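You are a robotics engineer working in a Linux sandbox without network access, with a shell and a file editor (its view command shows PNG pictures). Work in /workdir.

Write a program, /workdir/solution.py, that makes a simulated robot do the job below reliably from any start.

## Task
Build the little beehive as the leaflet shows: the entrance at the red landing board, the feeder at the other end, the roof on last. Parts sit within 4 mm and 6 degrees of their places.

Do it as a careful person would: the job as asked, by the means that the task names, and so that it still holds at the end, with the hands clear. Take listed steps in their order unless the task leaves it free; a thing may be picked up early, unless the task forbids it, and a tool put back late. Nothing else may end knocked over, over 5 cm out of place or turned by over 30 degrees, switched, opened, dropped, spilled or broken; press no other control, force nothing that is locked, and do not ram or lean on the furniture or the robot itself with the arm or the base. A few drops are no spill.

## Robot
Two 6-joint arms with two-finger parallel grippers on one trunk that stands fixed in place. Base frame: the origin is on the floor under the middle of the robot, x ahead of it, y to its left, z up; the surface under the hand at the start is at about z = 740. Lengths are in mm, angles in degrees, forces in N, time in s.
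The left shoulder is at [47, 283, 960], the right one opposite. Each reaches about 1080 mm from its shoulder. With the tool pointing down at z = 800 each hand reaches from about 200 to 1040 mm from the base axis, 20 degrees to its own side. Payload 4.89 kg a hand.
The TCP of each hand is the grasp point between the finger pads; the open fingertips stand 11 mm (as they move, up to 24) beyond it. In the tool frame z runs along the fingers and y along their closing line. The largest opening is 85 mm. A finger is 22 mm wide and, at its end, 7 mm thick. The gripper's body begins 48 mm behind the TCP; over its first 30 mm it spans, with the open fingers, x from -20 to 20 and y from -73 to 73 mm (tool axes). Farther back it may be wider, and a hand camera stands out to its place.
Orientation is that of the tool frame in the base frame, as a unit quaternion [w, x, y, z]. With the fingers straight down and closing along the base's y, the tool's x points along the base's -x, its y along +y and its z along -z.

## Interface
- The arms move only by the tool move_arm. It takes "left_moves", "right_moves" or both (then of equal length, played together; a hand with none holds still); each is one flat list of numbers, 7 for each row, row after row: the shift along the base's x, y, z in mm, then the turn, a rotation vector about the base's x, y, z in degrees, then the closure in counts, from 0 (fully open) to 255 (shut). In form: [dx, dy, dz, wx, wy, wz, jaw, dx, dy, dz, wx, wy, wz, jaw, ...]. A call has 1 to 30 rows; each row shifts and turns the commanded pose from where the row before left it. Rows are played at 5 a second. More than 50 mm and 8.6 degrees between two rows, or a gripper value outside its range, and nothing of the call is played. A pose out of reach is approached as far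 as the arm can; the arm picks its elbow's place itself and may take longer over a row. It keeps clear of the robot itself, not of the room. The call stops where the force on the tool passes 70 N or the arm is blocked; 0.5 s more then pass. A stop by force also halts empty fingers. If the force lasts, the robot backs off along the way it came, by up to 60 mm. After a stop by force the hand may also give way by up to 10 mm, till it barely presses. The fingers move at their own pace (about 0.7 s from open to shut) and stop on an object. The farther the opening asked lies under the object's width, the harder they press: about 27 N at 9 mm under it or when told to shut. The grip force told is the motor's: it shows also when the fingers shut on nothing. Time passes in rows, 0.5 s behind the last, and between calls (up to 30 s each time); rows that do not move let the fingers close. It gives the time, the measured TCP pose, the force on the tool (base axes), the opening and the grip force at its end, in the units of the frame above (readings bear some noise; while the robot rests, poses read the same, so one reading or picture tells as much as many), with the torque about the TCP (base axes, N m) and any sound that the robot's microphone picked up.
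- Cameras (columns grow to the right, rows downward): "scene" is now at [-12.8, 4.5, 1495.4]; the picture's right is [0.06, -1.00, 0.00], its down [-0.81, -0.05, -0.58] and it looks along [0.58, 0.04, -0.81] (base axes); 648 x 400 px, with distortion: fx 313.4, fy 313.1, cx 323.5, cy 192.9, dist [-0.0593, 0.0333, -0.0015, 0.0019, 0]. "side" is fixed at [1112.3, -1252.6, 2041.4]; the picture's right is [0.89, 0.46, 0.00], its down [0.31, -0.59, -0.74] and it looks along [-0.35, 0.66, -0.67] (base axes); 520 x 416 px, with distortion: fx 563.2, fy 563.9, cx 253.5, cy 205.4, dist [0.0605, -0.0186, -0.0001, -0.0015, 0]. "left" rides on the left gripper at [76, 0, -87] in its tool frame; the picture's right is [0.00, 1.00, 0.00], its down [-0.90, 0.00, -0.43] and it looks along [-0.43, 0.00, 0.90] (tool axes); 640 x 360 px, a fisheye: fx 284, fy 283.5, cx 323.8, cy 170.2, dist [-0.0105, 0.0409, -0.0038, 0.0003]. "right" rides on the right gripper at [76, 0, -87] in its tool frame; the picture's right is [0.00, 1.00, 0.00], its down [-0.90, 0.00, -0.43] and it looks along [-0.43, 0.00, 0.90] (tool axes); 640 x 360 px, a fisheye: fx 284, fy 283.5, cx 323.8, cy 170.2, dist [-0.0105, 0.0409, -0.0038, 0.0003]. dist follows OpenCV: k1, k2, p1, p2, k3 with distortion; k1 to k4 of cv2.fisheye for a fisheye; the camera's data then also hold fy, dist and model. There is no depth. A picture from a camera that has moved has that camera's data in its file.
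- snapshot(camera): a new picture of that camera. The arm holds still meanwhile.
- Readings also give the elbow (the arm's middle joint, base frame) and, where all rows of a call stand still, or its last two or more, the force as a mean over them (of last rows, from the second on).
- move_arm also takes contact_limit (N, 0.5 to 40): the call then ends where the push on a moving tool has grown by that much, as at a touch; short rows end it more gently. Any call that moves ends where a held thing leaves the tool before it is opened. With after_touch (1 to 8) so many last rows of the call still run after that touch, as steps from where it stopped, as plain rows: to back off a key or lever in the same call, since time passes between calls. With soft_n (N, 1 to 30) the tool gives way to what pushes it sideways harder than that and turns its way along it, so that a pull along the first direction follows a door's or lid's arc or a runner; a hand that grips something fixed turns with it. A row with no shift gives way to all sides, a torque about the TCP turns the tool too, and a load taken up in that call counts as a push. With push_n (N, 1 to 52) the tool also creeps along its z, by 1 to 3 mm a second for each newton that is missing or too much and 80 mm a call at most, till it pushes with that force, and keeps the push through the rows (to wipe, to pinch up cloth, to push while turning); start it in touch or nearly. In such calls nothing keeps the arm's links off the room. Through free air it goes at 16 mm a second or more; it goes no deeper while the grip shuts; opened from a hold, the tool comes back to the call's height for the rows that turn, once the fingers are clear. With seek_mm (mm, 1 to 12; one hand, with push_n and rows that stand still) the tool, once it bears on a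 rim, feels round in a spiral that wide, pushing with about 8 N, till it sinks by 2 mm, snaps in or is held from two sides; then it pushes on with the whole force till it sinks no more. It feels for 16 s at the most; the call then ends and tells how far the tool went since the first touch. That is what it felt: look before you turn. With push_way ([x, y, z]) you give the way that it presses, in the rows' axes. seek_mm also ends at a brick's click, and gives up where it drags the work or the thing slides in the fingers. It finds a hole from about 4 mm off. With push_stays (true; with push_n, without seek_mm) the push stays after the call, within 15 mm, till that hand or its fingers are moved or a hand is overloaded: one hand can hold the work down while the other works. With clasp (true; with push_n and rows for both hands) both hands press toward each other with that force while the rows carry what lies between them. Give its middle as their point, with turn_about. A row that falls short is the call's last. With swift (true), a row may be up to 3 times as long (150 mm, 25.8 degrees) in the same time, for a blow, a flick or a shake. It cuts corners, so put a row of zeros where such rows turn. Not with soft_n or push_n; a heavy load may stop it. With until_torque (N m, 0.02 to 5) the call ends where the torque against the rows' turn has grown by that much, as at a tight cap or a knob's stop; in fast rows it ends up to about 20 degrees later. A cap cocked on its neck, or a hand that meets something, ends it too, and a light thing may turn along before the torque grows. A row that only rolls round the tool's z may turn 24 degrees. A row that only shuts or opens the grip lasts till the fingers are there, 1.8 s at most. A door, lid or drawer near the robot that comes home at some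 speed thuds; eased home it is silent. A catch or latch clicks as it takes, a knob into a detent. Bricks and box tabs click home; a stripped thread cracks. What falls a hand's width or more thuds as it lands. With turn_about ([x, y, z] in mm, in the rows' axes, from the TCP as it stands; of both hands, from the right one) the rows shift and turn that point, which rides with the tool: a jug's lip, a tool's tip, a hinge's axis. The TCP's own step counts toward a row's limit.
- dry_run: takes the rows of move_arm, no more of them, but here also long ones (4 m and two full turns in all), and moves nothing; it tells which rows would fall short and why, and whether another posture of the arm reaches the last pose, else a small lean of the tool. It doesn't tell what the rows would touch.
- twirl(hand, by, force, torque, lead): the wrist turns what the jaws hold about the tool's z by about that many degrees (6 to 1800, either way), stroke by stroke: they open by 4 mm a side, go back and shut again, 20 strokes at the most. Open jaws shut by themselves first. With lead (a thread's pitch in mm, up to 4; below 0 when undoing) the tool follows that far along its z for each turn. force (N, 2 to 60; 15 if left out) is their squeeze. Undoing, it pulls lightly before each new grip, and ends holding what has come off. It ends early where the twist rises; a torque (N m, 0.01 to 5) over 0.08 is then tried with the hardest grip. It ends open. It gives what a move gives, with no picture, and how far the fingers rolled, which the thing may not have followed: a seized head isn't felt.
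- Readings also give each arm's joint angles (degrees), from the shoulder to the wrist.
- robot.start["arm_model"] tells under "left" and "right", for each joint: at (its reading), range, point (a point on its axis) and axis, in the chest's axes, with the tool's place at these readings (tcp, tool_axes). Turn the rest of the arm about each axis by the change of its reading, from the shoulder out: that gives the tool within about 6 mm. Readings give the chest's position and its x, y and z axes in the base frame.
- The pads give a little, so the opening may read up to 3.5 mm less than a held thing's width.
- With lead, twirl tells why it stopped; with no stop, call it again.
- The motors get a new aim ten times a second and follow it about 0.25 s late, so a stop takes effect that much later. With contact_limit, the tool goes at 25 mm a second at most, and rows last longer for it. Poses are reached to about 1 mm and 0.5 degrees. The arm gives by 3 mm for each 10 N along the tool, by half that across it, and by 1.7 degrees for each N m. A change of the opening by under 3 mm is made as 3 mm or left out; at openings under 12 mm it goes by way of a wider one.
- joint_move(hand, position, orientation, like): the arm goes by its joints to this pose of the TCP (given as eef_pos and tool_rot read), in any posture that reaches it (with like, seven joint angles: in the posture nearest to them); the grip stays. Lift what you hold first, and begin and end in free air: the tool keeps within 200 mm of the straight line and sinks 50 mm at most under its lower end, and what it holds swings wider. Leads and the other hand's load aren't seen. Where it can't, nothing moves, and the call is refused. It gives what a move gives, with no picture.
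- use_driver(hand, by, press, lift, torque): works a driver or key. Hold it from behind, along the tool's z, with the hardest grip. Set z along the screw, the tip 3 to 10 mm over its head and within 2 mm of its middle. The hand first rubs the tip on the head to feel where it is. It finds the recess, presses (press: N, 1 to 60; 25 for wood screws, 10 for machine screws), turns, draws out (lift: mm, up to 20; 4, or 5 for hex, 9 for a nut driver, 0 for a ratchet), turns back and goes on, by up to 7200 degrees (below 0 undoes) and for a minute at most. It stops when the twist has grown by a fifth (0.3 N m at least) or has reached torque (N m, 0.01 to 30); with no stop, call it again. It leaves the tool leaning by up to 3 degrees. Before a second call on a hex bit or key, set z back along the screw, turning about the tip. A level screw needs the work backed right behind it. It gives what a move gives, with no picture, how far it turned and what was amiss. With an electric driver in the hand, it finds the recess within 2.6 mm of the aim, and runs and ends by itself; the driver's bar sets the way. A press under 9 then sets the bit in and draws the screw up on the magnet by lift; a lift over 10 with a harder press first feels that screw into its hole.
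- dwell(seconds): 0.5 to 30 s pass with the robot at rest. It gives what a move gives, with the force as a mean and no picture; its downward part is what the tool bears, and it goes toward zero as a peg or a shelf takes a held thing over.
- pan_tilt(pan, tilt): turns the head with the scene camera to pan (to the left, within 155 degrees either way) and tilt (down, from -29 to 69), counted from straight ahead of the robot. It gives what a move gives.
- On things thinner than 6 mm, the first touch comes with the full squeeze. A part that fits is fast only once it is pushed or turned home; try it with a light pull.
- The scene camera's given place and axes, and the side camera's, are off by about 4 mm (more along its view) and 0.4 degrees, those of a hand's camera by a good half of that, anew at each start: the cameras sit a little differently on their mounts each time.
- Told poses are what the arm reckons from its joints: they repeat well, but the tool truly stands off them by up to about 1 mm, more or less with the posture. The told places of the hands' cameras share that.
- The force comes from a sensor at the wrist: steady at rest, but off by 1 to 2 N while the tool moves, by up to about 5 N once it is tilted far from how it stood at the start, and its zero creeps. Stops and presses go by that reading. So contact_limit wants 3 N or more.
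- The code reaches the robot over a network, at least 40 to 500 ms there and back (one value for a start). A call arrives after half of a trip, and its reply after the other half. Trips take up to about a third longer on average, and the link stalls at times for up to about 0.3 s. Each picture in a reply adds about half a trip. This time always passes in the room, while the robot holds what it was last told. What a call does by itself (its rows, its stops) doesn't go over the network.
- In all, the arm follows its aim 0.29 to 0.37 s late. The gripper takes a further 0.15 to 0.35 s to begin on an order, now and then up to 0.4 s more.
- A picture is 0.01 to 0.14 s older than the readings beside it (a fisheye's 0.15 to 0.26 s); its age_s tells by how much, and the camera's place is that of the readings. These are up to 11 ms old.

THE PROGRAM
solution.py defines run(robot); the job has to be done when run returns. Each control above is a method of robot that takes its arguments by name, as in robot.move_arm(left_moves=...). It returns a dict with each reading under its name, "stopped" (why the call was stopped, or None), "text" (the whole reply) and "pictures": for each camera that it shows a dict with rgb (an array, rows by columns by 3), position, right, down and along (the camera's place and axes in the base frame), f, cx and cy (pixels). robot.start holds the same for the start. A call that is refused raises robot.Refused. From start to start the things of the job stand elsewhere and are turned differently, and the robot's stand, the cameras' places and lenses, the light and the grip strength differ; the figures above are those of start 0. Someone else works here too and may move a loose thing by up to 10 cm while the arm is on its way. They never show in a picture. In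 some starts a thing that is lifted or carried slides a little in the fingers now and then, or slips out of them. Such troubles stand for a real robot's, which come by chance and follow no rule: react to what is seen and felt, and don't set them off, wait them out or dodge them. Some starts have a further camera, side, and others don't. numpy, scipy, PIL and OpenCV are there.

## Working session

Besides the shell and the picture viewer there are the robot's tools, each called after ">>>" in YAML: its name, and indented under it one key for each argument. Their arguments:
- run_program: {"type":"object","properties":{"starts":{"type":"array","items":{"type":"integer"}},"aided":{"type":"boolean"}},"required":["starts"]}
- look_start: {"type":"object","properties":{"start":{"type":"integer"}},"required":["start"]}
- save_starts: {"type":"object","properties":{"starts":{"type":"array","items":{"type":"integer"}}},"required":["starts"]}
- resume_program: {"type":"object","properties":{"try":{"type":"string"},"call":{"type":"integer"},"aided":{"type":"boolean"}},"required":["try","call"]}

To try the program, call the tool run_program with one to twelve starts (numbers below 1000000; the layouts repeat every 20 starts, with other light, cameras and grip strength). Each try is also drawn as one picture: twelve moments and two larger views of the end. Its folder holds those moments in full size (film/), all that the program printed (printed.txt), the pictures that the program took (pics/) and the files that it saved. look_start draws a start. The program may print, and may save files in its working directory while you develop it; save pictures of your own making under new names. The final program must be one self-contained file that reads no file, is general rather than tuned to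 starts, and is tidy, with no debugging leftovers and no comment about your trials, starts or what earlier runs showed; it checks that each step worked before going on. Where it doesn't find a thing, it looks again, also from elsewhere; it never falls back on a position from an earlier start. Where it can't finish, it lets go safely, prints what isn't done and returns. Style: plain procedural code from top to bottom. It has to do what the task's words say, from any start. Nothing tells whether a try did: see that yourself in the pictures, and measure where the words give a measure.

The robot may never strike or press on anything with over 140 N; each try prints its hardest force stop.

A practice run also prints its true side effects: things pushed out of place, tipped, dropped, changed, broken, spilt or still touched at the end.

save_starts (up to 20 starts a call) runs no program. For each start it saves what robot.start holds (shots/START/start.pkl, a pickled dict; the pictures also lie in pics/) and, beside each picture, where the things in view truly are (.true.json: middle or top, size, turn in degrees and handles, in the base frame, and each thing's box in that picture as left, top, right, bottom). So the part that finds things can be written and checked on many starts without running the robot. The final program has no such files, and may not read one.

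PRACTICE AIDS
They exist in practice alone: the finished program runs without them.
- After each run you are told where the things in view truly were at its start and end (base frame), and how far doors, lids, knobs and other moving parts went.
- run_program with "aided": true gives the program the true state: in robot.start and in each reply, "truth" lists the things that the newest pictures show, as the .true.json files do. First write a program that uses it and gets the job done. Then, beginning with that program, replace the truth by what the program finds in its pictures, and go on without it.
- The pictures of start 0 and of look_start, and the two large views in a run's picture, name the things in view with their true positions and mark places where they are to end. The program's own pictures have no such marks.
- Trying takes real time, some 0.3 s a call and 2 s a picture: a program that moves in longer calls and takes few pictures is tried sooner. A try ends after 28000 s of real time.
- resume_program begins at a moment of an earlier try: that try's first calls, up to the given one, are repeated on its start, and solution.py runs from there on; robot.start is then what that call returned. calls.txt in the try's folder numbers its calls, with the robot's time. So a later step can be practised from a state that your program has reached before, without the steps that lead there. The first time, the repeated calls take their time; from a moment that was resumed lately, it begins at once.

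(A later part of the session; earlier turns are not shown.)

View /workdir/start0/pics/000_scene.png

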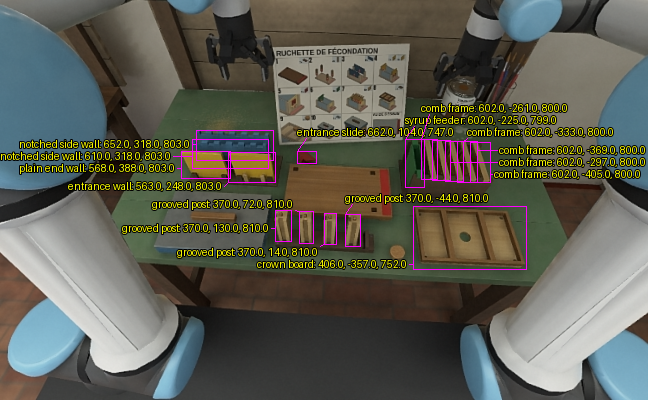

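```bash
cd /workdir; cat dev/lib.py; cat dev/t24.py; cat dev/ev.py; cat dev/dv.py; ls runs; ls runs/013*
```

```text
import glob, pickle, sys
for _f in sorted(glob.glob('/workdir/src/*.py')):
    exec(compile(open(_f).read(), _f, 'exec'))
def qpose(st, h):
    q = st[h+'_tool_rot']; T = shift(*st[h+'_eef_pos']); T[:3, :3] = Rotation.from_quat([q[1], q[2], q[3], q[0]]).as_matrix(); return T
def loadv(f, h=None):
    d = pickle.load(open(f, 'rb')); st = d['state']
    if h is None: h = min(('left', 'right'), key=lambda h: np.linalg.norm(np.array(st[h+'_eef_pos'])-d['pic']['position']))
    v = make_view(h, d['pic'], st[h+'_eef_pos'], st[h+'_grip_width']); v['raw'] = d['pic']['rgb']; v['name'] = f.split('/')[-1][:-4]; v['state'] = st
    return v
def draw(view, things, others=(), sc=3, crop=True, gamma=0.8):
    raw = view.get('raw', (view['rgb']*255).astype(np.uint8))
    im = cv2.resize((255*(raw[:, :, ::-1]/255.)**gamma).astype(np.uint8), None, fx=sc, fy=sc, interpolation=cv2.INTER_CUBIC)
    allp = []
    for t in things:
        for s in gather([view], t, list(things)+list(others), 4):
            miss, trust = pull(s, np.zeros(len(s['local'])), 0.8)
            for p, tr in zip(s['pixels'], trust):
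                q = (p+.5)*sc-.5; allp.append(q)
                cv2.circle(im, (int(q[0]*16), int(q[1]*16)), 16, (255, 255, 0) if tr > .25 else (255, 0, 255), -1, cv2.LINE_AA, 4)
    if crop and allp:
        a = np.maximum(np.min(allp, 0)-25, 0).astype(int); b = (np.max(allp, 0)+25).astype(int)
        im = im[a[1]:b[1], a[0]:b[0]]
    im = im[::-1, ::-1].copy() if view['fisheye'] else im.copy()
    cv2.putText(im, view.get('name', ''), (3, 14), 0, .5, (0, 255, 255), 1)
    return im
def pack(ims, W=1900):
    rows = [[]]
    for i in ims:
        if i.shape[1] > W: i = i[:, :W-2]
        if sum(k.shape[1]+2 for k in rows[-1])+i.shape[1]+2 > W: rows.append([])
        rows[-1].append(i)
    out = []
    for l in rows:
        if not l: continue
        H = max(i.shape[0] for i in l); r = np.hstack([cv2.copyMakeBorder(i, 0, H-i.shape[0]+2, 0, 2, 0) for i in l]); out.append(r)
    W = max(r.shape[1] for r in out)
    return np.vstack([cv2.copyMakeBorder(r, 0, 0, 0, W-r.shape[1], 0) for r in out])
def ortho(view, pose, ra, rb, sc=4, grid=10, gamma=.7):
    s = np.arange(ra[0], ra[1], 1/sc); t = np.arange(rb[1], rb[0], -1/sc)
    P = np.stack(np.broadcast_arrays(s[None, :], t[:, None], 0.), -1)
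    uv = project(view, apply(pose, P)).astype(np.float32)
    raw = view.get('raw', (view['rgb']*255).astype(np.uint8))
    im = cv2.remap((255*(raw[:, :, ::-1]/255.)**gamma).astype(np.uint8), uv[..., 0], uv[..., 1], cv2.INTER_CUBIC)
    ov = im.copy()
    for v in np.arange(np.ceil(ra[0]/grid)*grid, ra[1], grid):
        x = int(round((v-ra[0])*sc)); cv2.line(ov, (x, 0), (x, im.shape[0]), (255, 255, 0), 1)
    for v in np.arange(np.ceil(rb[0]/grid)*grid, rb[1], grid):
        y = int(round((rb[1]-v)*sc)); cv2.line(ov, (0, y), (im.shape[1], y), (255, 255, 0), 1)
    im = cv2.addWeighted(im, .78, ov, .22, 0)
    lab = grid*max(1, int(np.ceil(36/(grid*sc))))
    for v in np.arange(np.ceil(ra[0]/lab)*lab, ra[1], lab): cv2.putText(im, '%d' % v, (int((v-ra[0])*sc)-8, 10), 0, .35, (0, 255, 255), 1)
    for v in np.arange(np.ceil(rb[0]/lab)*lab, rb[1], lab): cv2.putText(im, '%d' % v, (0, int((rb[1]-v)*sc)+4), 0, .35, (0, 255, 255), 1)
    return im
def fmt(T): return np.round(np.r_[T[:3, 3], Rotation.from_matrix(T[:3, :3]).as_euler('xyz', degrees=True)], 2).tolist()
np.set_printoptions(suppress=True, precision=2, linewidth=170)
def dimfit(builder, dims, groups, free, its=4, others=()):
    """groups: (views, pose, hand, spread); builder(dims) -> model; fits the dims named in free"""
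    things = [dict(kind='x', model=builder(dims), pose=g[1], hand=g[2]) for g in groups]
    for it in range(its):
        m0 = builder(dims); 
        for t in things: t['model'] = m0
        dE = []
        for k in free:
            d = dict(dims); d[k] += 1e-4; e = builder(d)['edges']
            if e.shape != m0['edges'].shape:
                d[k] -= 2e-4; e = builder(d)['edges']; dE.append(-(e[:, :3]-m0['edges'][:, :3])/1e-4)
            else: dE.append((e[:, :3]-m0['edges'][:, :3])/1e-4)
        terms = []; n = len(free)+6*len(things)
        for i, (t, g) in enumerate(zip(things, groups)):
            if it == 0: fit(t, g[0], g[3], list(things)+list(others))
            for s in gather(g[0], t, list(things)+list(others), 6):
                J = np.zeros((len(s['local']), n)); J[:, len(free)+6*i:len(free)+6*i+6] = offset_slopes(s, np.eye(4))
                for j, de in enumerate(dE):
                    s2 = dict(s); s2['local'] = s['local']+.05*de[s['index']]
                    J[:, j] = edge_offsets(s2, pose_in(s['view'], t), eye_of(s['view']))/.05
                terms.append((s, J))
        sp = np.r_[np.full(len(free), 3.), np.ravel([np.maximum(g[3], 1e-3) for g in groups])]; x = np.zeros(n)
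        for _ in range(8):
            A, b = np.diag(sp**-2), -x/sp**2
            for s, J in terms:
                miss, tr = pull(s, J@x, [2.5, 1.5, 1, 1, 1, 1, 1, 1][it]); A = A+(J.T*tr)@J; b = b+(J.T*tr)@miss
            x = x+np.linalg.solve(A, b)
        for j, k in enumerate(free): dims[k] += x[j]
        for i, t in enumerate(things): t['pose'] = t['pose']@nudge(x[len(free)+6*i:len(free)+6*i+6])
    sd = np.sqrt(np.diag(np.linalg.inv(A)))*.5
    print({k: '%.2f+-%.2f' % (dims[k], sd[j]) for j, k in enumerate(free)})
    m0 = builder(dims)
    for t in things: t['model'] = m0; print('  pose', fmt(t['pose']))
    return things
OFF={0:(0,0),5:(0,0),16:(0,0),19:(0,0),1:(0,-50),18:(0,-50),2:(-50,-100),7:(-50,-100),17:(-50,-100),3:(-100,0),8:(-100,0),12:(-100,0),4:(100,0),9:(100,0),10:(100,0),14:(100,0),15:(100,0),6:(-50,0),11:(-100,100),13:(-100,100)}
def loadn(run, n):
    d = pickle.load(open('/workdir/runs/%s/view%03d.pkl' % (run, n), 'rb')); v = dict(d['view'])
    v['raw'] = cv2.imdecode(d['png'], 1); rgb = cv2.GaussianBlur(v['raw'].astype(np.float32) / 255, (0, 0), 0.7)
    v.update(rgb=rgb, lab=cv2.cvtColor(rgb, cv2.COLOR_RGB2Lab) * np.float32([1, 1.3, 1.3]), name='%s:%d' % (run, n), mount=d['mount'], things=d['things'], clock=d['clock'], truth=d.get('truth'))
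    return v
def ray(v, px):
    px = vec(639-px[0], 359-px[1]); from scipy.optimize import least_squares
    r = least_squares(lambda a: to_pixels(v, vec(a[0], a[1], 1))-px, [0.01, 0.01]).x
    E = eye_of(v); return E[:3, 3], unit(E[:3, :3]@vec(*r, 1))
def onz(v, px, z=740):
    o, d = ray(v, px); return o+d*(z-o[2])/d[2]
def tri(*obs):
    A = np.zeros((3, 3)); b = np.zeros(3)
    for v, px in obs:
        o, d = ray(v, px); M = np.eye(3)-np.outer(d, d); A += M; b += M@o
    return np.linalg.solve(A, b)
def things_of(v):
    return [dict(t, model=t.get('model', MODELS.get(t['kind']))) for t in v['things']]
class FakeRobot: pass
def fake(start):
    r = FakeRobot(); r.start = pickle.load(open('/workdir/shots/%d/start.pkl' % (start % 20), 'rb')); begin(r); return r
def topmap(things, centre, half=220, sc=2, extra=()):
    im = np.full((int(2*half*sc),)*2+(3,), 255, np.uint8)
    def px(P): return np.c_[(half-(P[:, 1]-centre[1]))*sc, (half-(P[:, 0]-centre[0]))*sc].astype(np.int32)
    cols = {'slide': (0, 0, 255), 'feeder': (0, 160, 0), 'leaflet': (128, 128, 128), 'side wall': (255, 0, 0), 'floor': (0, 120, 200)}
    for pose, boxes, c in [(t['pose'], t['model']['boxes'], cols.get(t['kind'], (60, 80, 100))) for t in things if t['kind'] != 'table' and not t['hand']]+[(p, b, (255, 0, 255)) for p, b in extra]:
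        for b in boxes: cv2.polylines(im, [cv2.convexHull(px(apply(pose, corners_of(b[None]))))], True, c, 1, cv2.LINE_AA)
    return im
def why(pose, opening, obstacles):
    b = hand_boxes(opening)
    return [(t['kind'], round(g, 1), round(g2, 1)) for t in obstacles for g, g2 in [(clearance(pose, b, [t], -BACK*pose[:3, 2]), clearance(pose, b, [t], (0, 0, 200)))] if min(g, g2) < 5]
import os; os.environ['OMP_NUM_THREADS']=os.environ['OPENBLAS_NUM_THREADS']='1'
exec(open('/workdir/dev/lib.py').read())
import re,time
cv2.setNumThreads(1)
def cases(run):
    L=open('/workdir/runs/%s/log.txt'%run).read().split('\n'); first=False
    for l in L:
        if '< take True' in l: first=True
        m=re.search(r'LOOK (\d+) \w+ TRUE',l)
        if m and first: first=False; yield run,int(m[1])
def one(c):
    v=loadn(*c); MOUNT.update(v['mount']); THINGS[:]=things_of(v); part=held_by(v['camera']); out=[]
    p0=part['pose'].copy(); res=[]
    for s in (0,5,12):
        part['pose']=inv(v['tool'])@shift(z=s)@v['tool']@p0
        if s and part['grip']['depth']<s+3: res.append(None); continue
        pads0=part['grip']; t=time.time(); sup=measure_held(part,v); t=time.time()-t
        P=v['tool']@part['pose']; res.append((P,sup,t))
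    P=res[0][0]; cc=apply(P,centre_of(part['model'])); tr=min(v['truth'],key=lambda t:np.linalg.norm(cc-t['centre']))
    off=tr['centre']-cc if part['kind'] not in('cork','roof') else np.zeros(3)
    return c,part['kind'],off,step_of(P@inv(v['tool']@p0)@shift(*(v['tool']@p0)[:3,3]))[:3]-(v['tool']@p0)[:3,3],np.linalg.norm(step_of(inv(p0)@inv(v['tool'])@P)[3:]),res[0][1],[None if r is None else np.abs(step_of(inv(P)@r[0])).max() for r in res[1:]],res[0][2]
if __name__=='__main__':
    from multiprocessing import Pool
    cs=[c for r in sys.argv[1:] for c in cases(r)]
    R=Pool().map(one,cs); pickle.dump(R,open('/tmp/t24.pkl','wb'))
    for k in KINDS:
        rs=[r for r in R if r[1]==k]
        if rs: print(k,len(rs),'rms off',np.sqrt(np.mean([r[2]**2 for r in rs],0)),'sup min %.2f med %.2f'%(min(r[5] for r in rs),np.median([r[5] for r in rs])),'t %.2f'%np.mean([r[7] for r in rs]),'bad5',sum((r[6][0] or 0)>2 for r in rs),'bad12',sum((r[6][1] or 0)>2 for r in rs))
    for r in R:
        if np.linalg.norm(r[2][:2])>2 or abs(r[2][2])>2.8 or r[4]>1.5 or any((x or 0)>2 for x in r[6]): print(r[0],r[1],'off',r[2].round(1),'moved',r[3].round(1),'turn %.1f sup %.2f'%(r[4],r[5]),[x and round(float(x),1) for x in r[6]])
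import sys,re
# events of a run: retries, losses, loose fits adopted
for run in sys.argv[1:]:
    L=open('/workdir/runs/%s/log.txt'%run).read().split('\n'); print('#',run,L[-2][7:]); out=[]; cur=None
    for i,l in enumerate(L):
        t=l[7:].strip()
        if t.startswith('> fit_part'): cur=[t[12:].split(',')[0]+'@'+l[:6].strip()]; out.append(cur)
        if cur is None: cur=['pre']; out.append(cur)
        if t.startswith('height'): cur.append('h%.1f'%float(t[7:]))
        elif t.startswith('> lose'): cur.append('LOSE')
        elif t.startswith('> put_back'): cur.append('PUTBACK')
        elif re.match(r'< (take|sits|sight|lower|search_for) False',t): cur.append(t.split()[1].upper()+'-F')
        elif 'SHORT' in t: cur.append('SHORT')
        elif 'STOP' in t and ' cl' not in t[:20]: cur.append('STOP(%s)'%t.split('STOP')[1][:70])
    print(' | '.join(' '.join(c) for c in out))
import sys
exec(open('/workdir/dev/lib.py').read())
# dv.py run scale n... : each view with the things as the program knew them just after it
run=sys.argv[1]; sc=float(sys.argv[2]); ims=[]
for n in sys.argv[3:]:
    v=loadn(run,int(n)); MOUNT.update(v['mount']); th=things_of(v)
    ims.append(draw(v,[t for t in th if t['kind'] not in('table','rack') and t['hand'] in (None,v['camera'])],th,sc=sc,crop=False))
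cv2.imwrite('/workdir/v/a.png',pack(ims,1930))
002_start0
003_start0
004_start5
005_start16
006_start16
007_start1
007_start14
007_start2
008_start0
008_start11
008_start12
008_start19
008_start7
008_start8
008_start9
009_start5
010_start3
010_start4
010_start6
010_start7
011_start0
011_start1
011_start10
011_start11
011_start12
011_start14
011_start19
011_start2
011_start3
011_start7
011_start8
011_start9
012_start11
013_start13
013_start15
013_start16
013_start17
013_start18
013_start20
013_start22
013_start23
013_start27
013_start29
013_start31
013_start34
014_start13
015_start13
runs/013_start13:
calls.txt
film
film.png
log.txt
pics
printed.txt
solution.py
view001.pkl
view002.pkl
view003.pkl
view004.pkl
view005.pkl
view006.pkl
view007.pkl
view008.pkl
view009.pkl
view010.pkl
view011.pkl
view012.pkl
view013.pkl
view014.pkl
view015.pkl
view016.pkl
view017.pkl
view018.pkl
view019.pkl
view020.pkl
view021.pkl
view022.pkl
view023.pkl
view024.pkl
view025.pkl
view026.pkl
view027.pkl
view028.pkl
view029.pkl
view030.pkl
view031.pkl
view032.pkl
view033.pkl
view034.pkl
view035.pkl
view036.pkl
view037.pkl
view038.pkl
view039.pkl
view040.pkl
view041.pkl
view042.pkl
view043.pkl
view044.pkl
view045.pkl
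view046.pkl
view047.pkl
view048.pkl
view049.pkl
view050.pkl
view051.pkl
view052.pkl
view053.pkl
view054.pkl
view055.pkl
view056.pkl
view057.pkl
view058.pkl
view059.pkl
view060.pkl
view061.pkl
view062.pkl
view063.pkl
view064.pkl
view065.pkl
view066.pkl
view067.pkl
view068.pkl
view069.pkl
view070.pkl
view071.pkl
view072.pkl
view073.pkl
view074.pkl
view075.pkl
view076.pkl
view077.pkl
view078.pkl
view079.pkl
view080.pkl
view081.pkl
view082.pkl
view083.pkl
view084.pkl
view085.pkl
view086.pkl
view087.pkl
view088.pkl
view089.pkl
view090.pkl
view091.pkl
view092.pkl
view093.pkl
view094.pkl
view095.pkl
view096.pkl
view097.pkl
view098.pkl
view099.pkl
view100.pkl
view101.pkl
view102.pkl
view103.pkl
view104.pkl
view105.pkl
view106.pkl
view107.pkl
view108.pkl
view109.pkl
view110.pkl
view111.pkl
view112.pkl
view113.pkl
view114.pkl
view115.pkl
view116.pkl
view117.pkl
view118.pkl
view119.pkl
view120.pkl
view121.pkl
view122.pkl
view123.pkl
view124.pkl
view125.pkl
view126.pkl
view127.pkl
view128.pkl
view129.pkl
view130.pkl
view131.pkl
view132.pkl
view133.pkl
view134.pkl
view135.pkl
view136.pkl
view137.pkl
view138.pkl
view139.pkl
view140.pkl
view141.pkl
view142.pkl
view143.pkl
view144.pkl
view145.pkl
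view146.pkl
view147.pkl
view148.pkl
view149.pkl
view150.pkl
view151.pkl
view152.pkl
view153.pkl
view154.pkl
view155.pkl
view156.pkl
view157.pkl
view158.pkl
view159.pkl
view160.pkl
view161.pkl
view162.pkl
view163.pkl
view164.pkl
view165.pkl
view166.pkl
view167.pkl
view168.pkl
view169.pkl
view170.pkl
view171.pkl
view172.pkl
view173.pkl
view174.pkl
view175.pkl
view176.pkl
view177.pkl
view178.pkl
view179.pkl
view180.pkl
view181.pkl
view182.pkl
view183.pkl
view184.pkl
view185.pkl
view186.pkl
view187.pkl
view188.pkl
view189.pkl
view190.pkl
view191.pkl
view192.pkl
view193.pkl
view194.pkl
view195.pkl
view196.pkl
view197.pkl
view198.pkl
view199.pkl
view200.pkl
view201.pkl
view202.pkl
view203.pkl
view204.pkl
view205.pkl
view206.pkl
view207.pkl
view208.pkl
view209.pkl
view210.pkl
view211.pkl
view212.pkl
view213.pkl
view214.pkl
view215.pkl
view216.pkl
view217.pkl
view218.pkl
view219.pkl
view220.pkl
view221.pkl
view222.pkl
view223.pkl
view224.pkl
view225.pkl
view226.pkl
view227.pkl
view228.pkl
view229.pkl
view230.pkl
view231.pkl
view232.pkl
view233.pkl
view234.pkl
view235.pkl
view236.pkl
view237.pkl
view238.pkl
view239.pkl
view240.pkl

runs/013_start15:
calls.txt
film
film.png
log.txt
pics
printed.txt
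solution.py
view001.pkl
view002.pkl
view003.pkl
view004.pkl
view005.pkl
view006.pkl
view007.pkl
view008.pkl
view009.pkl
view010.pkl
view011.pkl
view012.pkl
view013.pkl
view014.pkl
view015.pkl
view016.pkl
view017.pkl
view018.pkl
view019.pkl
view020.pkl
view021.pkl
view022.pkl
view023.pkl
view024.pkl
view025.pkl
view026.pkl
view027.pkl
view028.pkl
view029.pkl
view030.pkl
view031.pkl
view032.pkl
view033.pkl
view034.pkl
view035.pkl
view036.pkl
view037.pkl
view038.pkl
view039.pkl
view040.pkl
view041.pkl
view042.pkl
view043.pkl
view044.pkl
view045.pkl
view046.pkl
view047.pkl
view048.pkl
view049.pkl
view050.pkl
view051.pkl
view052.pkl
view053.pkl
view054.pkl
view055.pkl
view056.pkl
view057.pkl
view058.pkl
view059.pkl
view060.pkl
view061.pkl
view062.pkl
view063.pkl
view064.pkl
view065.pkl
view066.pkl
view067.pkl
view068.pkl
view069.pkl
view070.pkl
view071.pkl
view072.pkl
view073.pkl
view074.pkl
view075.pkl
view076.pkl
view077.pkl
view078.pkl
view079.pkl
view080.pkl
view081.pkl
view082.pkl
view083.pkl
view084.pkl
view085.pkl
view086.pkl
view087.pkl
view088.pkl
view089.pkl
view090.pkl
view091.pkl
view092.pkl
view093.pkl
view094.pkl
view095.pkl
view096.pkl
view097.pkl
view098.pkl
view099.pkl
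view100.pkl
view101.pkl
view102.pkl
view103.pkl
view104.pkl
view105.pkl
view106.pkl
view107.pkl
view108.pkl
view109.pkl
view110.pkl
view111.pkl
view112.pkl
view113.pkl
view114.pkl
view115.pkl
view116.pkl
view117.pkl
view118.pkl
view119.pkl
view120.pkl
view121.pkl
view122.pkl
view123.pkl
view124.pkl
view125.pkl
view126.pkl
view127.pkl
view128.pkl
view129.pkl
view130.pkl
view131.pkl
view132.pkl
view133.pkl
view134.pkl
view135.pkl
view136.pkl
view137.pkl
view138.pkl

runs/013_start16:
calls.txt
film
film.png
log.txt
pics
printed.txt
solution.py
view001.pkl
view002.pkl
view003.pkl
view004.pkl
view005.pkl
view006.pkl
view007.pkl
view008.pkl
view009.pkl
view010.pkl
view011.pkl
view012.pkl
view013.pkl
view014.pkl
view015.pkl
view016.pkl
view017.pkl
view018.pkl
view019.pkl
view020.pkl
view021.pkl
view022.pkl
view023.pkl
view024.pkl
view025.pkl
view026.pkl
view027.pkl
view028.pkl
view029.pkl
view030.pkl
view031.pkl
view032.pkl
view033.pkl
view034.pkl
view035.pkl
view036.pkl
view037.pkl
view038.pkl
view039.pkl
view040.pkl
view041.pkl
view042.pkl
view043.pkl
view044.pkl
view045.pkl
view046.pkl
view047.pkl
view048.pkl
view049.pkl
view050.pkl
view051.pkl
view052.pkl
view053.pkl
view054.pkl
view055.pkl
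view056.pkl
view057.pkl
view058.pkl
view059.pkl
view060.pkl
view061.pkl
view062.pkl
view063.pkl
view064.pkl
view065.pkl
view066.pkl
view067.pkl
view068.pkl
view069.pkl
view070.pkl
view071.pkl
view072.pkl
view073.pkl
view074.pkl
view075.pkl
view076.pkl
view077.pkl
view078.pkl
view079.pkl
view080.pkl
view081.pkl
view082.pkl
view083.pkl
view084.pkl
view085.pkl
view086.pkl
view087.pkl
view088.pkl
view089.pkl
view090.pkl
view091.pkl
view092.pkl
view093.pkl
view094.pkl
view095.pkl
view096.pkl
view097.pkl
view098.pkl
view099.pkl
view100.pkl
view101.pkl
view102.pkl
view103.pkl
view104.pkl
view105.pkl
view106.pkl
view107.pkl

runs/013_start17:
calls.txt
film
film.png
log.txt
pics
printed.txt
solution.py
view001.pkl
view002.pkl
view003.pkl
view004.pkl
view005.pkl
view006.pkl
view007.pkl
view008.pkl
view009.pkl
view010.pkl
view011.pkl
view012.pkl
view013.pkl
view014.pkl
view015.pkl
view016.pkl
view017.pkl
view018.pkl
view019.pkl
view020.pkl
view021.pkl
view022.pkl
view023.pkl
view024.pkl
view025.pkl
view026.pkl
view027.pkl
view028.pkl
view029.pkl
view030.pkl
view031.pkl
view032.pkl
view033.pkl
view034.pkl
view035.pkl
view036.pkl
view037.pkl
view038.pkl
view039.pkl
view040.pkl
view041.pkl
view042.pkl
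view043.pkl
view044.pkl
view045.pkl
view046.pkl
view047.pkl
view048.pkl
view049.pkl
view050.pkl
view051.pkl
view052.pkl
view053.pkl
view054.pkl
view055.pkl
view056.pkl
view057.pkl
view058.pkl
view059.pkl
view060.pkl
view061.pkl
view062.pkl
view063.pkl
view064.pkl
view065.pkl
view066.pkl
view067.pkl
view068.pkl
view069.pkl
view070.pkl
view071.pkl
view072.pkl
view073.pkl
view074.pkl
view075.pkl
view076.pkl
view077.pkl
view078.pkl
view079.pkl
view080.pkl
view081.pkl
view082.pkl
view083.pkl
view084.pkl
view085.pkl
view086.pkl
view087.pkl
view088.pkl
view089.pkl
view090.pkl
view091.pkl
view092.pkl
view093.pkl

runs/013_start18:
calls.txt
film
film.png
log.txt
pics
printed.txt
solution.py
view001.pkl
view002.pkl
view003.pkl
view004.pkl
view005.pkl
view006.pkl
view007.pkl
view008.pkl
view009.pkl
view010.pkl
view011.pkl
view012.pkl
view013.pkl
view014.pkl
view015.pkl
view016.pkl
view017.pkl
view018.pkl
view019.pkl
view020.pkl
view021.pkl
view022.pkl
view023.pkl
view024.pkl
view025.pkl
view026.pkl
view027.pkl
view028.pkl
view029.pkl
view030.pkl
view031.pkl
view032.pkl
view033.pkl
view034.pkl
view035.pkl
view036.pkl
view037.pkl
view038.pkl
view039.pkl
view040.pkl
view041.pkl
view042.pkl
view043.pkl
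view044.pkl
view045.pkl
view046.pkl
view047.pkl
view048.pkl
view049.pkl
view050.pkl
view051.pkl
view052.pkl
view053.pkl
view054.pkl
view055.pkl
view056.pkl
view057.pkl
view058.pkl
view059.pkl
view060.pkl
view061.pkl
view062.pkl
view063.pkl
view064.pkl
view065.pkl
view066.pkl
view067.pkl
view068.pkl
view069.pkl
view070.pkl
view071.pkl
view072.pkl
view073.pkl
view074.pkl
view075.pkl
view076.pkl
view077.pkl
view078.pkl
view079.pkl
view080.pkl
view081.pkl
view082.pkl
view083.pkl
view084.pkl
view085.pkl
view086.pkl
view087.pkl
view088.pkl
view089.pkl
view090.pkl
view091.pkl

runs/013_start20:
calls.txt
film
film.png
log.txt
pics
printed.txt
solution.py
view001.pkl
view002.pkl
view003.pkl
view004.pkl
view005.pkl
view006.pkl
view007.pkl
view008.pkl
view009.pkl
view010.pkl
view011.pkl
view012.pkl
view013.pkl
view014.pkl
view015.pkl
view016.pkl
view017.pkl
view018.pkl
view019.pkl
view020.pkl
view021.pkl
view022.pkl
view023.pkl
view024.pkl
view025.pkl
view026.pkl
view027.pkl
view028.pkl
view029.pkl
view030.pkl
view031.pkl
view032.pkl
view033.pkl
view034.pkl
view035.pkl
view036.pkl
view037.pkl
view038.pkl
view039.pkl
view040.pkl
view041.pkl
view042.pkl
view043.pkl
view044.pkl
view045.pkl
view046.pkl
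view047.pkl
view048.pkl
view049.pkl
view050.pkl
view051.pkl
view052.pkl
view053.pkl
view054.pkl
view055.pkl
view056.pkl
view057.pkl
view058.pkl
view059.pkl
view060.pkl
view061.pkl
view062.pkl
view063.pkl
view064.pkl
view065.pkl
view066.pkl
view067.pkl
view068.pkl
view069.pkl
view070.pkl
view071.pkl
view072.pkl
view073.pkl
view074.pkl
view075.pkl
view076.pkl
view077.pkl
view078.pkl
view079.pkl
view080.pkl
view081.pkl
view082.pkl
view083.pkl
view084.pkl
view085.pkl
view086.pkl
view087.pkl
view088.pkl
view089.pkl
view090.pkl
view091.pkl

runs/013_start22:
calls.txt
film
film.png
log.txt
pics
printed.txt
solution.py
view001.pkl
view002.pkl
view003.pkl
view004.pkl
view005.pkl
view006.pkl
view007.pkl
view008.pkl
view009.pkl
view010.pkl
view011.pkl
view012.pkl
view013.pkl
view014.pkl
view015.pkl
view016.pkl
view017.pkl
view018.pkl
view019.pkl
view020.pkl
view021.pkl
view022.pkl
view023.pkl
view024.pkl
view025.pkl
view026.pkl
view027.pkl
view028.pkl
view029.pkl
view030.pkl
view031.pkl
view032.pkl
view033.pkl
view034.pkl
view035.pkl
view036.pkl
view037.pkl
view038.pkl
view039.pkl
view040.pkl
view041.pkl
view042.pkl
view043.pkl
view044.pkl
view045.pkl
view046.pkl
view047.pkl
view048.pkl
view049.pkl
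view050.pkl
view051.pkl
view052.pkl
view053.pkl
view054.pkl
view055.pkl
view056.pkl
view057.pkl
view058.pkl
view059.pkl
view060.pkl
view061.pkl
view062.pkl
view063.pkl
view064.pkl
view065.pkl
view066.pkl
view067.pkl
view068.pkl
view069.pkl
view070.pkl
view071.pkl
view072.pkl
view073.pkl
view074.pkl
view075.pkl
view076.pkl
view077.pkl
view078.pkl
view079.pkl
view080.pkl
view081.pkl
view082.pkl
view083.pkl
view084.pkl
view085.pkl
view086.pkl
view087.pkl
view088.pkl
view089.pkl
view090.pkl
view091.pkl
view092.pkl
view093.pkl

runs/013_start23:
calls.txt
film
film.png
log.txt
pics
printed.txt
solution.py
view001.pkl
view002.pkl
view003.pkl
view004.pkl
view005.pkl
view006.pkl
view007.pkl
view008.pkl
view009.pkl
view010.pkl
view011.pkl
view012.pkl
view013.pkl
view014.pkl
view015.pkl
view016.pkl
view017.pkl
view018.pkl
view019.pkl
view020.pkl
view021.pkl
view022.pkl
view023.pkl
view024.pkl
view025.pkl
view026.pkl
view027.pkl
view028.pkl
view029.pkl
view030.pkl
view031.pkl
view032.pkl
view033.pkl
view034.pkl
view035.pkl
view036.pkl
view037.pkl
view038.pkl
view039.pkl
view040.pkl
view041.pkl
view042.pkl
view043.pkl
view044.pkl
view045.pkl
view046.pkl
view047.pkl
view048.pkl
view049.pkl
view050.pkl
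view051.pkl
view052.pkl
view053.pkl
view054.pkl
view055.pkl
view056.pkl
view057.pkl
view058.pkl
view059.pkl
view060.pkl
view061.pkl
view062.pkl
view063.pkl
view064.pkl
view065.pkl
view066.pkl
view067.pkl
view068.pkl
view069.pkl
view070.pkl
view071.pkl
view072.pkl
view073.pkl
view074.pkl
view075.pkl
view076.pkl
view077.pkl
view078.pkl
view079.pkl
view080.pkl
view081.pkl
view082.pkl
view083.pkl
view084.pkl
view085.pkl
view086.pkl
view087.pkl
view088.pkl
view089.pkl
view090.pkl
view091.pkl
view092.pkl
view093.pkl
view094.pkl
view095.pkl
view096.pkl
view097.pkl
view098.pkl
view099.pkl
view100.pkl
view101.pkl
view102.pkl
view103.pkl
view104.pkl
view105.pkl
view106.pkl

runs/013_start27:
calls.txt
film
film.png
log.txt
pics
printed.txt
solution.py
view001.pkl
view002.pkl
view003.pkl
view004.pkl
view005.pkl
view006.pkl
view007.pkl
view008.pkl
view009.pkl
view010.pkl
view011.pkl
view012.pkl
view013.pkl
view014.pkl
view015.pkl
view016.pkl
view017.pkl
view018.pkl
view019.pkl
view020.pkl
view021.pkl
view022.pkl
view023.pkl
view024.pkl
view025.pkl
view026.pkl
view027.pkl
view028.pkl
view029.pkl
view030.pkl
view031.pkl
view032.pkl
view033.pkl
view034.pkl
view035.pkl
view036.pkl
view037.pkl
view038.pkl
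view039.pkl
view040.pkl
view041.pkl
view042.pkl
view043.pkl
view044.pkl
view045.pkl
view046.pkl
view047.pkl
view048.pkl
view049.pkl
view050.pkl
view051.pkl
view052.pkl
view053.pkl
view054.pkl
view055.pkl
view056.pkl
view057.pkl
view058.pkl
view059.pkl
view060.pkl
view061.pkl
view062.pkl
view063.pkl
view064.pkl
view065.pkl
view066.pkl
view067.pkl
view068.pkl
view069.pkl
view070.pkl
view071.pkl
view072.pkl
view073.pkl
view074.pkl
view075.pkl
view076.pkl
view077.pkl
view078.pkl
view079.pkl
view080.pkl
view081.pkl
view082.pkl
view083.pkl
view084.pkl
view085.pkl
view086.pkl
view087.pkl
view088.pkl
view089.pkl
view090.pkl
view091.pkl
view092.pkl
view093.pkl
view094.pkl
view095.pkl
view096.pkl
view097.pkl
view098.pkl
view099.pkl
view100.pkl
view101.pkl
view102.pkl
view103.pkl
view104.pkl
view105.pkl
view106.pkl
view107.pkl
view108.pkl
view109.pkl
view110.pkl
view111.pkl
view112.pkl

runs/013_start29:
calls.txt
film
film.png
log.txt
pics
printed.txt
solution.py
view001.pkl
view002.pkl
view003.pkl
view004.pkl
view005.pkl
view006.pkl
view007.pkl
view008.pkl
view009.pkl
view010.pkl
view011.pkl
view012.pkl
view013.pkl
view014.pkl
view015.pkl
view016.pkl
view017.pkl
view018.pkl
view019.pkl
view020.pkl
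view021.pkl
view022.pkl
view023.pkl
view024.pkl
view025.pkl
view026.pkl
view027.pkl
view028.pkl
view029.pkl
view030.pkl
view031.pkl
view032.pkl
view033.pkl
view034.pkl
view035.pkl
view036.pkl
view037.pkl
view038.pkl
view039.pkl
view040.pkl
view041.pkl
view042.pkl
view043.pkl
view044.pkl
view045.pkl
view046.pkl
view047.pkl
view048.pkl
view049.pkl
view050.pkl
view051.pkl
view052.pkl
view053.pkl
view054.pkl
view055.pkl
view056.pkl
view057.pkl
view058.pkl
view059.pkl
view060.pkl
view061.pkl
view062.pkl
view063.pkl
view064.pkl
view065.pkl
view066.pkl
view067.pkl
view068.pkl
view069.pkl
view070.pkl
view071.pkl
view072.pkl
view073.pkl
view074.pkl
view075.pkl
view076.pkl
view077.pkl
view078.pkl
view079.pkl
view080.pkl
view081.pkl
view082.pkl
view083.pkl
view084.pkl
view085.pkl
view086.pkl
view087.pkl
view088.pkl
view089.pkl
view090.pkl
view091.pkl
view092.pkl
view093.pkl
view094.pkl
view095.pkl
view096.pkl
view097.pkl
view098.pkl
view099.pkl
view100.pkl
view101.pkl
view102.pkl
view103.pkl
view104.pkl
view105.pkl
view106.pkl
view107.pkl
view108.pkl
view109.pkl
view110.pkl
view111.pkl
view112.pkl
view113.pkl
view114.pkl
view115.pkl
view116.pkl
view117.pkl
view118.pkl
view119.pkl
view120.pkl
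view121.pkl
view122.pkl
view123.pkl
view124.pkl
view125.pkl
view126.pkl
view127.pkl
view128.pkl
view129.pkl

runs/013_start31:
calls.txt
film
film.png
log.txt
pics
printed.txt
solution.py
view001.pkl
view002.pkl
view003.pkl
view004.pkl
view005.pkl
view006.pkl
view007.pkl
view008.pkl
view009.pkl
view010.pkl
view011.pkl
view012.pkl
view013.pkl
view014.pkl
view015.pkl
view016.pkl
view017.pkl
view018.pkl
view019.pkl
view020.pkl
view021.pkl
view022.pkl
view023.pkl
view024.pkl
view025.pkl
view026.pkl
view027.pkl
view028.pkl
view029.pkl
view030.pkl
view031.pkl
view032.pkl
view033.pkl
view034.pkl
view035.pkl
view036.pkl
view037.pkl
view038.pkl
view039.pkl
view040.pkl
view041.pkl
view042.pkl
view043.pkl
view044.pkl
view045.pkl
view046.pkl
view047.pkl
view048.pkl
view049.pkl
view050.pkl
view051.pkl
view052.pkl
view053.pkl
view054.pkl
view055.pkl
view056.pkl
view057.pkl
view058.pkl
view059.pkl
view060.pkl
view061.pkl
view062.pkl
view063.pkl
view064.pkl
view065.pkl
view066.pkl
view067.pkl
view068.pkl
view069.pkl
view070.pkl
view071.pkl
view072.pkl
view073.pkl
view074.pkl
view075.pkl
view076.pkl
view077.pkl
view078.pkl
view079.pkl
view080.pkl
view081.pkl
view082.pkl
view083.pkl
view084.pkl
view085.pkl
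view086.pkl
view087.pkl
view088.pkl
view089.pkl
view090.pkl
view091.pkl
view092.pkl
view093.pkl
view094.pkl
view095.pkl
view096.pkl
view097.pkl
view098.pkl
view099.pkl
view100.pkl
view101.pkl
view102.pkl
view103.pkl
view104.pkl
view105.pkl
view106.pkl
view107.pkl
view108.pkl
view109.pkl
view110.pkl
view111.pkl
view112.pkl
view113.pkl
view114.pkl
view115.pkl
view116.pkl
view117.pkl
view118.pkl
view119.pkl
view120.pkl
view121.pkl
view122.pkl
view123.pkl
view124.pkl
view125.pkl
view126.pkl
view127.pkl
view128.pkl
view129.pkl
view130.pkl
view131.pkl
view132.pkl

runs/013_start34:
calls.txt
film
film.png
log.txt
pics
printed.txt
solution.py
view001.pkl
view002.pkl
view003.pkl
view004.pkl
view005.pkl
view006.pkl
view007.pkl
view008.pkl
view009.pkl
view010.pkl
view011.pkl
view012.pkl
view013.pkl
view014.pkl
view015.pkl
view016.pkl
view017.pkl
view018.pkl
view019.pkl
view020.pkl
view021.pkl
view022.pkl
view023.pkl
view024.pkl
view025.pkl
view026.pkl
view027.pkl
view028.pkl
view029.pkl
view030.pkl
view031.pkl
view032.pkl
view033.pkl
view034.pkl
view035.pkl
view036.pkl
view037.pkl
view038.pkl
view039.pkl
view040.pkl
view041.pkl
view042.pkl
view043.pkl
view044.pkl
view045.pkl
view046.pkl
view047.pkl
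view048.pkl
view049.pkl
view050.pkl
view051.pkl
view052.pkl
view053.pkl
view054.pkl
view055.pkl
view056.pkl
view057.pkl
view058.pkl
view059.pkl
view060.pkl
view061.pkl
view062.pkl
view063.pkl
view064.pkl
view065.pkl
view066.pkl
view067.pkl
view068.pkl
view069.pkl
view070.pkl
view071.pkl
view072.pkl
view073.pkl
view074.pkl
view075.pkl
view076.pkl
view077.pkl
view078.pkl
view079.pkl
view080.pkl
view081.pkl
view082.pkl
view083.pkl
view084.pkl
view085.pkl
view086.pkl
view087.pkl
view088.pkl
view089.pkl
view090.pkl
view091.pkl
view092.pkl
view093.pkl
view094.pkl
view095.pkl
view096.pkl
view097.pkl
view098.pkl
view099.pkl
view100.pkl
view101.pkl
view102.pkl
```

```bash
cd /workdir; time python dev/t24.py 013_start17 013_start18 013_start20 013_start22 013_start34 013_start29 013_start16 2>&1 | cut -c1-200 | head -50; cat dev/t26.py
```

```text
post 28 rms off [0.49 0.65 0.62] sup min 0.37 med 0.51 t 0.16 bad5 0 bad12 1
side wall 14 rms off [0.52 0.41 1.14] sup min 0.52 med 0.56 t 0.17 bad5 0 bad12 0
plain wall 7 rms off [0.33 0.56 1.31] sup min 0.58 med 0.68 t 0.10 bad5 0 bad12 0
entrance wall 15 rms off [0.6  0.5  0.72] sup min 0.45 med 0.61 t 0.14 bad5 0 bad12 0
frame 30 rms off [0.54 0.48 0.71] sup min 0.58 med 0.68 t 0.06 bad5 0 bad12 0
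feeder 6 rms off [0.47 0.35 1.16] sup min 0.45 med 0.51 t 0.13 bad5 0 bad12 0
crown board 6 rms off [0.45 0.65 0.83] sup min 0.55 med 0.61 t 0.14 bad5 1 bad12 0
roof 6 rms off [0. 0. 0.] sup min 0.53 med 0.56 t 0.08 bad5 0 bad12 0
cork 6 rms off [0. 0. 0.] sup min 0.32 med 0.37 t 0.04 bad5 0 bad12 0
slide 8 rms off [0.43 1.12 1.49] sup min 0.31 med 0.43 t 0.06 bad5 2 bad12 1
('013_start17', 55) slide off [-0.  -0.1 -0.8] moved [-0.2  0.6  0.5] turn 0.4 sup 0.34 [2.7, 1.0]
('013_start18', 22) post off [-0.4  0.  -0.2] moved [ 0.3  0.  -0.2] turn 0.1 sup 0.40 [0.4, 12.6]
('013_start18', 53) slide off [-0.1  0.2 -0.4] moved [-0.1  0.6  0.5] turn 0.4 sup 0.31 [4.0, 1.7]
('013_start18', 81) crown board off [ 0.  -0.8  0.3] moved [-0.   0.8 -7.3] turn 1.0 sup 0.55 [2.3, None]
('013_start29', 81) slide off [0.5 2.3 3.5] moved [ 0.   0.  -9.8] turn 0.1 sup 0.46 [0.4, 8.3]
exec(open('/workdir/dev/t24.py').read().split('def one')[0])
import copy
for run in ['013_start%d'%i for i in (13,15,16,17,18,20,22,23,27,29,31,34)]:
    for c in cases(run):
        v=loadn(*c); THINGS[:]=things_of(v); p=held_by(v['camera'])
        if p['kind']=='slide' and p['grip']['width']<20:
            w=loadn(c[0],c[1]-1); MOUNT.update(w['mount']); THINGS[:]=things_of(w); s=[t for t in THINGS if t['kind']=='slide'][0]; p0=s['pose']; o=[]
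            tr=[t for t in w['truth'] if 'slide' in t['name']][0]
            for lean,pre in ((.1,0),(2,0),(1,3)):
                s['pose']=p0@shift(0,0,36)@turn(x=pre and pre-fmt(inv(upright(p0))@p0)[3])@shift(0,0,-36); measure(s,[w],(1.5,1.5,.3,lean,lean,1),THINGS); o.append((fmt(inv(upright(s['pose']))@s['pose'])[3:5],round(s['match'],2),round(float((inv(upright(s['pose']))[:3,:3]@(tr['centre']-apply(s['pose'],centre_of(s['model']))))[1]),1)))
            print(run,tr['tilt'],o)
real	0m22.697s
user	0m41.631s
sys	0m0.284s
```

```bash
cd /workdir; python dev/ev.py 013_start17 013_start18 013_start20 013_start22; grep -n "fit_part (cork" -A45 runs/013_start17/log.txt | cut -c1-220
```

```text
# 013_start17  END real 1074 cpu 38
pre | post@93.6 h0.0 | post@171.3 h-0.2 | post@217.3 h13.3 h13.1 h-0.4 | post@288.8 h-0.5 | side wall@337.2 h-0.5 | side wall@412.2 h-1.0 | plain wall@460.8 h-0.9 | entrance wall@512.0 h0.9 | slide@559.7 h0.1 | feeder@629.9 h0.1 | frame@680.6 h7.0 | frame@727.1 h6.1 | frame@769.0 h0.3 | frame@813.7 h-0.1 | frame@857.6 h-0.5 | crown board@900.4 h-0.5 | cork@941.4 h2.4 | roof@981.3 h0.8
# 013_start18  END real 919 cpu 36
pre | post@78.9 h-0.2 | post@148.0 h-0.3 | post@189.9 h-0.7 | post@232.8 h-0.3 | side wall@274.1 h-1.0 | side wall@338.9 h-1.3 | plain wall@381.1 h-1.0 | entrance wall@424.5 h0.4 | slide@465.8 h0.7 | feeder@527.6 h0.6 | frame@571.5 h6.3 | frame@610.4 h5.9 | frame@645.0 h0.4 | frame@682.4 h1.3 | frame@719.9 h0.1 | crown board@757.4 h0.0 | cork@791.0 h0.2 | roof@825.3 h0.6
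# 013_start20  END real 1098 cpu 38
pre | post@131.8 h-0.5 | post@179.1 h13.9 h-0.5 | post@233.9 h-0.8 | post@281.9 h-0.7 | side wall@327.4 h8.8 h-1.1 | side wall@411.4 h-1.0 | plain wall@457.4 h-1.3 | entrance wall@505.7 h0.0 | slide@551.1 h0.0 | feeder@618.4 h0.7 | frame@666.5 h6.3 | frame@706.6 h5.5 | frame@745.8 h0.1 | frame@788.7 h-0.2 | frame@830.5 h0.2 | crown board@871.8 h-0.9 | cork@910.6 h0.8 | roof@949.4 h0.8
# 013_start22  END real 1111 cpu 40
pre | post@130.1 h-1.0 | post@174.2 h-0.1 | post@221.9 h-0.2 | post@269.7 h0.3 | side wall@313.9 h3.2 h-0.6 | side wall@392.7 h-0.4 | plain wall@434.8 h-0.8 | entrance wall@482.4 h0.8 SITS-F h-0.1 | slide@588.5 h1.0 | feeder@636.4 h-0.4 | frame@679.2 h6.2 | frame@719.1 h5.5 | frame@757.6 h0.6 | frame@798.5 h0.2 | frame@840.1 h0.2 | crown board@881.7 h-0.1 | cork@918.4 h0.2 | roof@956.6 h0.3
864: 941.4  > fit_part (cork, [0.0, 0.0, 109.5, 0.0, 0.0, 0.0])
865- 941.4   > choose 
866- 941.4   < choose (right, cork[340.1, -274.8, 739.2, -0.1, 0.1, 120.0]m0.59, grip[0.0, 0.0, 34.4, 180.0, 0.0, 60.0], [0.0, 0.0, 109.5, 0.0, 0.0, 180.0])
867- 941.4   > take (right, cork[340.1, -274.8, 739.2, -0.1, 0.1, 120.0]m0.59, grip[0.0, 0.0, 34.4, 180.0, 0.0, 60.0])
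868- 946.8    . 360 r 15  [339.9, -275.0, 819.1] err [-0.0, -0.2, 0.5] [-0.1, 0.0, -0.0] F [0.3, -0.9, 0.0] [0.11, 0.03, -0.01] w 85.1 0.0 
869- 946.8    LOOK 85 right 
870- 946.8    fit cork  d [-0.19, -0.44, -0.04, 0.0, -0.0, 0.0] sup 0.63 n 63 [340.6, -274.7, 739.1, -0.1, 0.0, 120.0]
871- 949.9    . 362 r 4  [339.9, -275.0, 819.1] err [0.0, 0.0, 0.0] [-0.0, -0.0, -0.0] F [0.6, -0.8, 0.2] [0.09, 0.07, -0.01] w 50.0 0.0 
872- 951.5    . 363 r 3  [340.2, -274.8, 788.4] err [-0.3, -0.1, -0.2] [-0.1, 0.0, -0.0] F [-0.4, -0.5, -0.2] [0.05, -0.08, 0.0] w 50.0 0.0 
873- 954.1    . 364 r 8 cl6 [340.8, -274.7, 773.9] err [0.3, 0.0, 0.3] [-0.1, 0.0, -0.0] F [0.1, -1.3, 0.1] [0.2, -0.01, -0.01] w 50.0 0.0 
874- 956.4    . 365 r 4  [340.8, -274.6, 774.1] err [0.0, 0.1, 0.2] [0.3, -0.1, 0.0] F [-0.8, -0.2, 3.1] [0.02, 0.04, 0.0] w 38.1 27.0 
875- 958.6    . 366 r 6  [340.5, -274.7, 798.5] err [-0.3, -0.1, -0.6] [-0.0, 0.1, 0.0] F [0.1, -0.6, -1.2] [0.09, 0.0, -0.03] w 38.1 27.0 
876- 958.6   < take True cork[0.3, -0.0, 34.8, 180.0, 0.0, 60.0]m0.63
877- 958.6   > deliver (cork[0.3, -0.0, 34.8, 180.0, 0.0, 60.0]m0.63, floor[485.6, -89.7, 764.4, 0.0, -0.0, -90.2], [0.0, 0.0, 109.5, 0.0, 0.0, 180.0])
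878- 958.6    > lower (cork[0.3, -0.0, 34.8, 180.0, 0.0, 60.0]m0.63, floor[485.6, -89.7, 764.4, 0.0, -0.0, -90.2], [0.0, 0.0, 109.5, 0.0, 0.0, 180.0])
879- 963.1     . 367 r 17  [486.9, -89.5, 955.4] err [1.1, 0.2, 0.3] [0.1, 0.2, -0.2] F [-0.3, -1.6, -0.6] [0.22, -0.07, 0.0] w 38.1 27.0 
880- 963.1     > sight (cork[0.3, -0.0, 34.8, 180.0, 0.0, 60.0]m0.63, floor[485.6, -89.7, 764.4, 0.0, -0.0, -90.2])
881- 963.1      LOOK 86 right TRUE crown board off [-1.6, -0.7, -45.2] yaw -179.6 tilt 0
882- 963.1      fit cork right d [0.02, 0.09, -0.03, 0.0, -0.03, 0.0] sup 0.34 n 57 [0.3, 0.1, 34.7, 180.0, -0.0, 60.0]
883- 963.1      fit cork right d [0.08, 0.14, -0.12, 0.02, -0.25, 0.0] sup 0.34 n 56 [0.3, 0.1, 34.6, 179.8, -0.1, 60.0]
884- 963.1      fit cork right d [0.05, 0.2, -0.07, 0.11, -0.34, 0.0] sup 0.34 n 57 [0.2, 0.2, 34.7, 179.8, -0.3, 60.0]
885- 963.1      fit floor  d [0.1, 0.46, -0.28, -0.0, 0.0, 0.11] sup 0.49 n 291 [486.0, -89.8, 764.1, 0.0, -0.0, -90.1]
886- 963.1     < sight True
887- 966.8     . 369 r 8 cl8 [485.7, -90.2, 929.4] err [-0.5, -0.2, 0.6] [-0.1, -0.3, -0.2] F [0.6, -0.5, -0.5] [0.07, 0.08, 0.0] w 38.1 27.0 
888- 966.8     > sight (cork[0.3, 0.1, 34.7, 180.0, -0.0, 60.0]m0.63, floor[486.0, -89.8, 764.1, 0.0, -0.0, -90.1])
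889- 966.8      LOOK 87 right TRUE crown board off [-0.6, 0.0, -19.2] yaw -179.7 tilt 0
890- 966.8      fit cork right d [0.03, 0.09, -0.0, -0.0, -0.01, 0.0] sup 0.38 n 57 [0.3, 0.2, 34.7, 180.0, -0.0, 60.0]
891- 966.8      fit cork right d [0.15, 0.13, -0.18, -0.03, 0.03, 0.0] sup 0.38 n 57 [0.5, 0.2, 34.5, 180.0, 0.0, 60.0]
892- 966.8      fit cork right d [0.2, 0.15, -0.28, -0.14, 0.04, 0.0] sup 0.38 n 57 [0.5, 0.3, 34.4, 179.9, 0.1, 60.0]
893- 966.8      fit floor  d [-0.06, 0.06, -0.13, 0.0, 0.0, -0.01] sup 0.54 n 257 [486.1, -89.8, 764.0, 0.0, -0.0, -90.1]
894- 966.8     < sight True
895- 970.0     . 371 r 7 cl8 [486.2, -90.2, 920.3] err [-0.1, -0.2, -0.4] [0.1, 0.2, 0.1] F [0.0, -0.8, -0.2] [0.13, -0.01, 0.0] w 38.1 26.0 
896- 974.0     . 372 r 15 cl10 [486.7, -90.2, 910.6] err [0.4, -0.2, 5.4] [0.1, 0.2, 0.1] F [0.5, -0.5, -0.1] [0.04, 0.01, 0.0] w 38.1 26.0 STOP row 15 (right hand):  row's li
897- 974.0     height 2.41
898- 974.0    < lower True
899- 974.0    > let_go (cork[0.3, 0.2, 34.7, 180.0, -0.0, 60.0]m0.63)
900- 976.2     . 373 r 4  [486.7, -90.2, 910.6] err [0.0, 0.0, 0.0] [0.0, -0.0, 0.1] F [-0.2, -0.9, -0.6] [0.12, -0.04, -0.01] w 42.9 0.0 
901- 978.6     . 374 r 7  [486.2, -90.1, 955.7] err [-0.7, 0.1, 0.1] [-0.0, -0.0, -0.0] F [0.4, -0.7, -0.6] [0.08, 0.05, -0.04] w 42.9 0.0 
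902- 981.3     . 375 r 4  [486.3, -90.0, 955.7] err [0.1, 0.1, 0.0] [-0.1, -0.2, 0.0] F [-0.1, -0.6, -0.8] [0.07, -0.01, -0.02] w 84.7 0.0 
903- 981.3    < let_go None
904- 981.3    > sits (right, cork[486.4, -89.8, 875.9, 0.2, -0.0, 90.0]m0.63, floor[486.1, -89.8, 764.0, 0.0, -0.0, -90.1])
905- 981.3     LOOK 88 right 
906- 981.3     fit floor  d [-0.1, -0.12, -0.08, -0.0, 0.0, -0.03] sup 0.53 n 312 [486.0, -89.7, 763.9, 0.0, -0.0, -90.1]
907- 981.3     fit cork  d [-0.27, -0.89, 0.42, 0.16, -0.05, 0.0] sup 0.37 n 63 [486.8, -89.9, 873.8, 0.1, -0.0, 89.9]
908- 981.3    < sits True cork[486.8, -89.9, 873.8, 0.1, -0.0, 89.9]m0.37
909- 981.3   < deliver True
```

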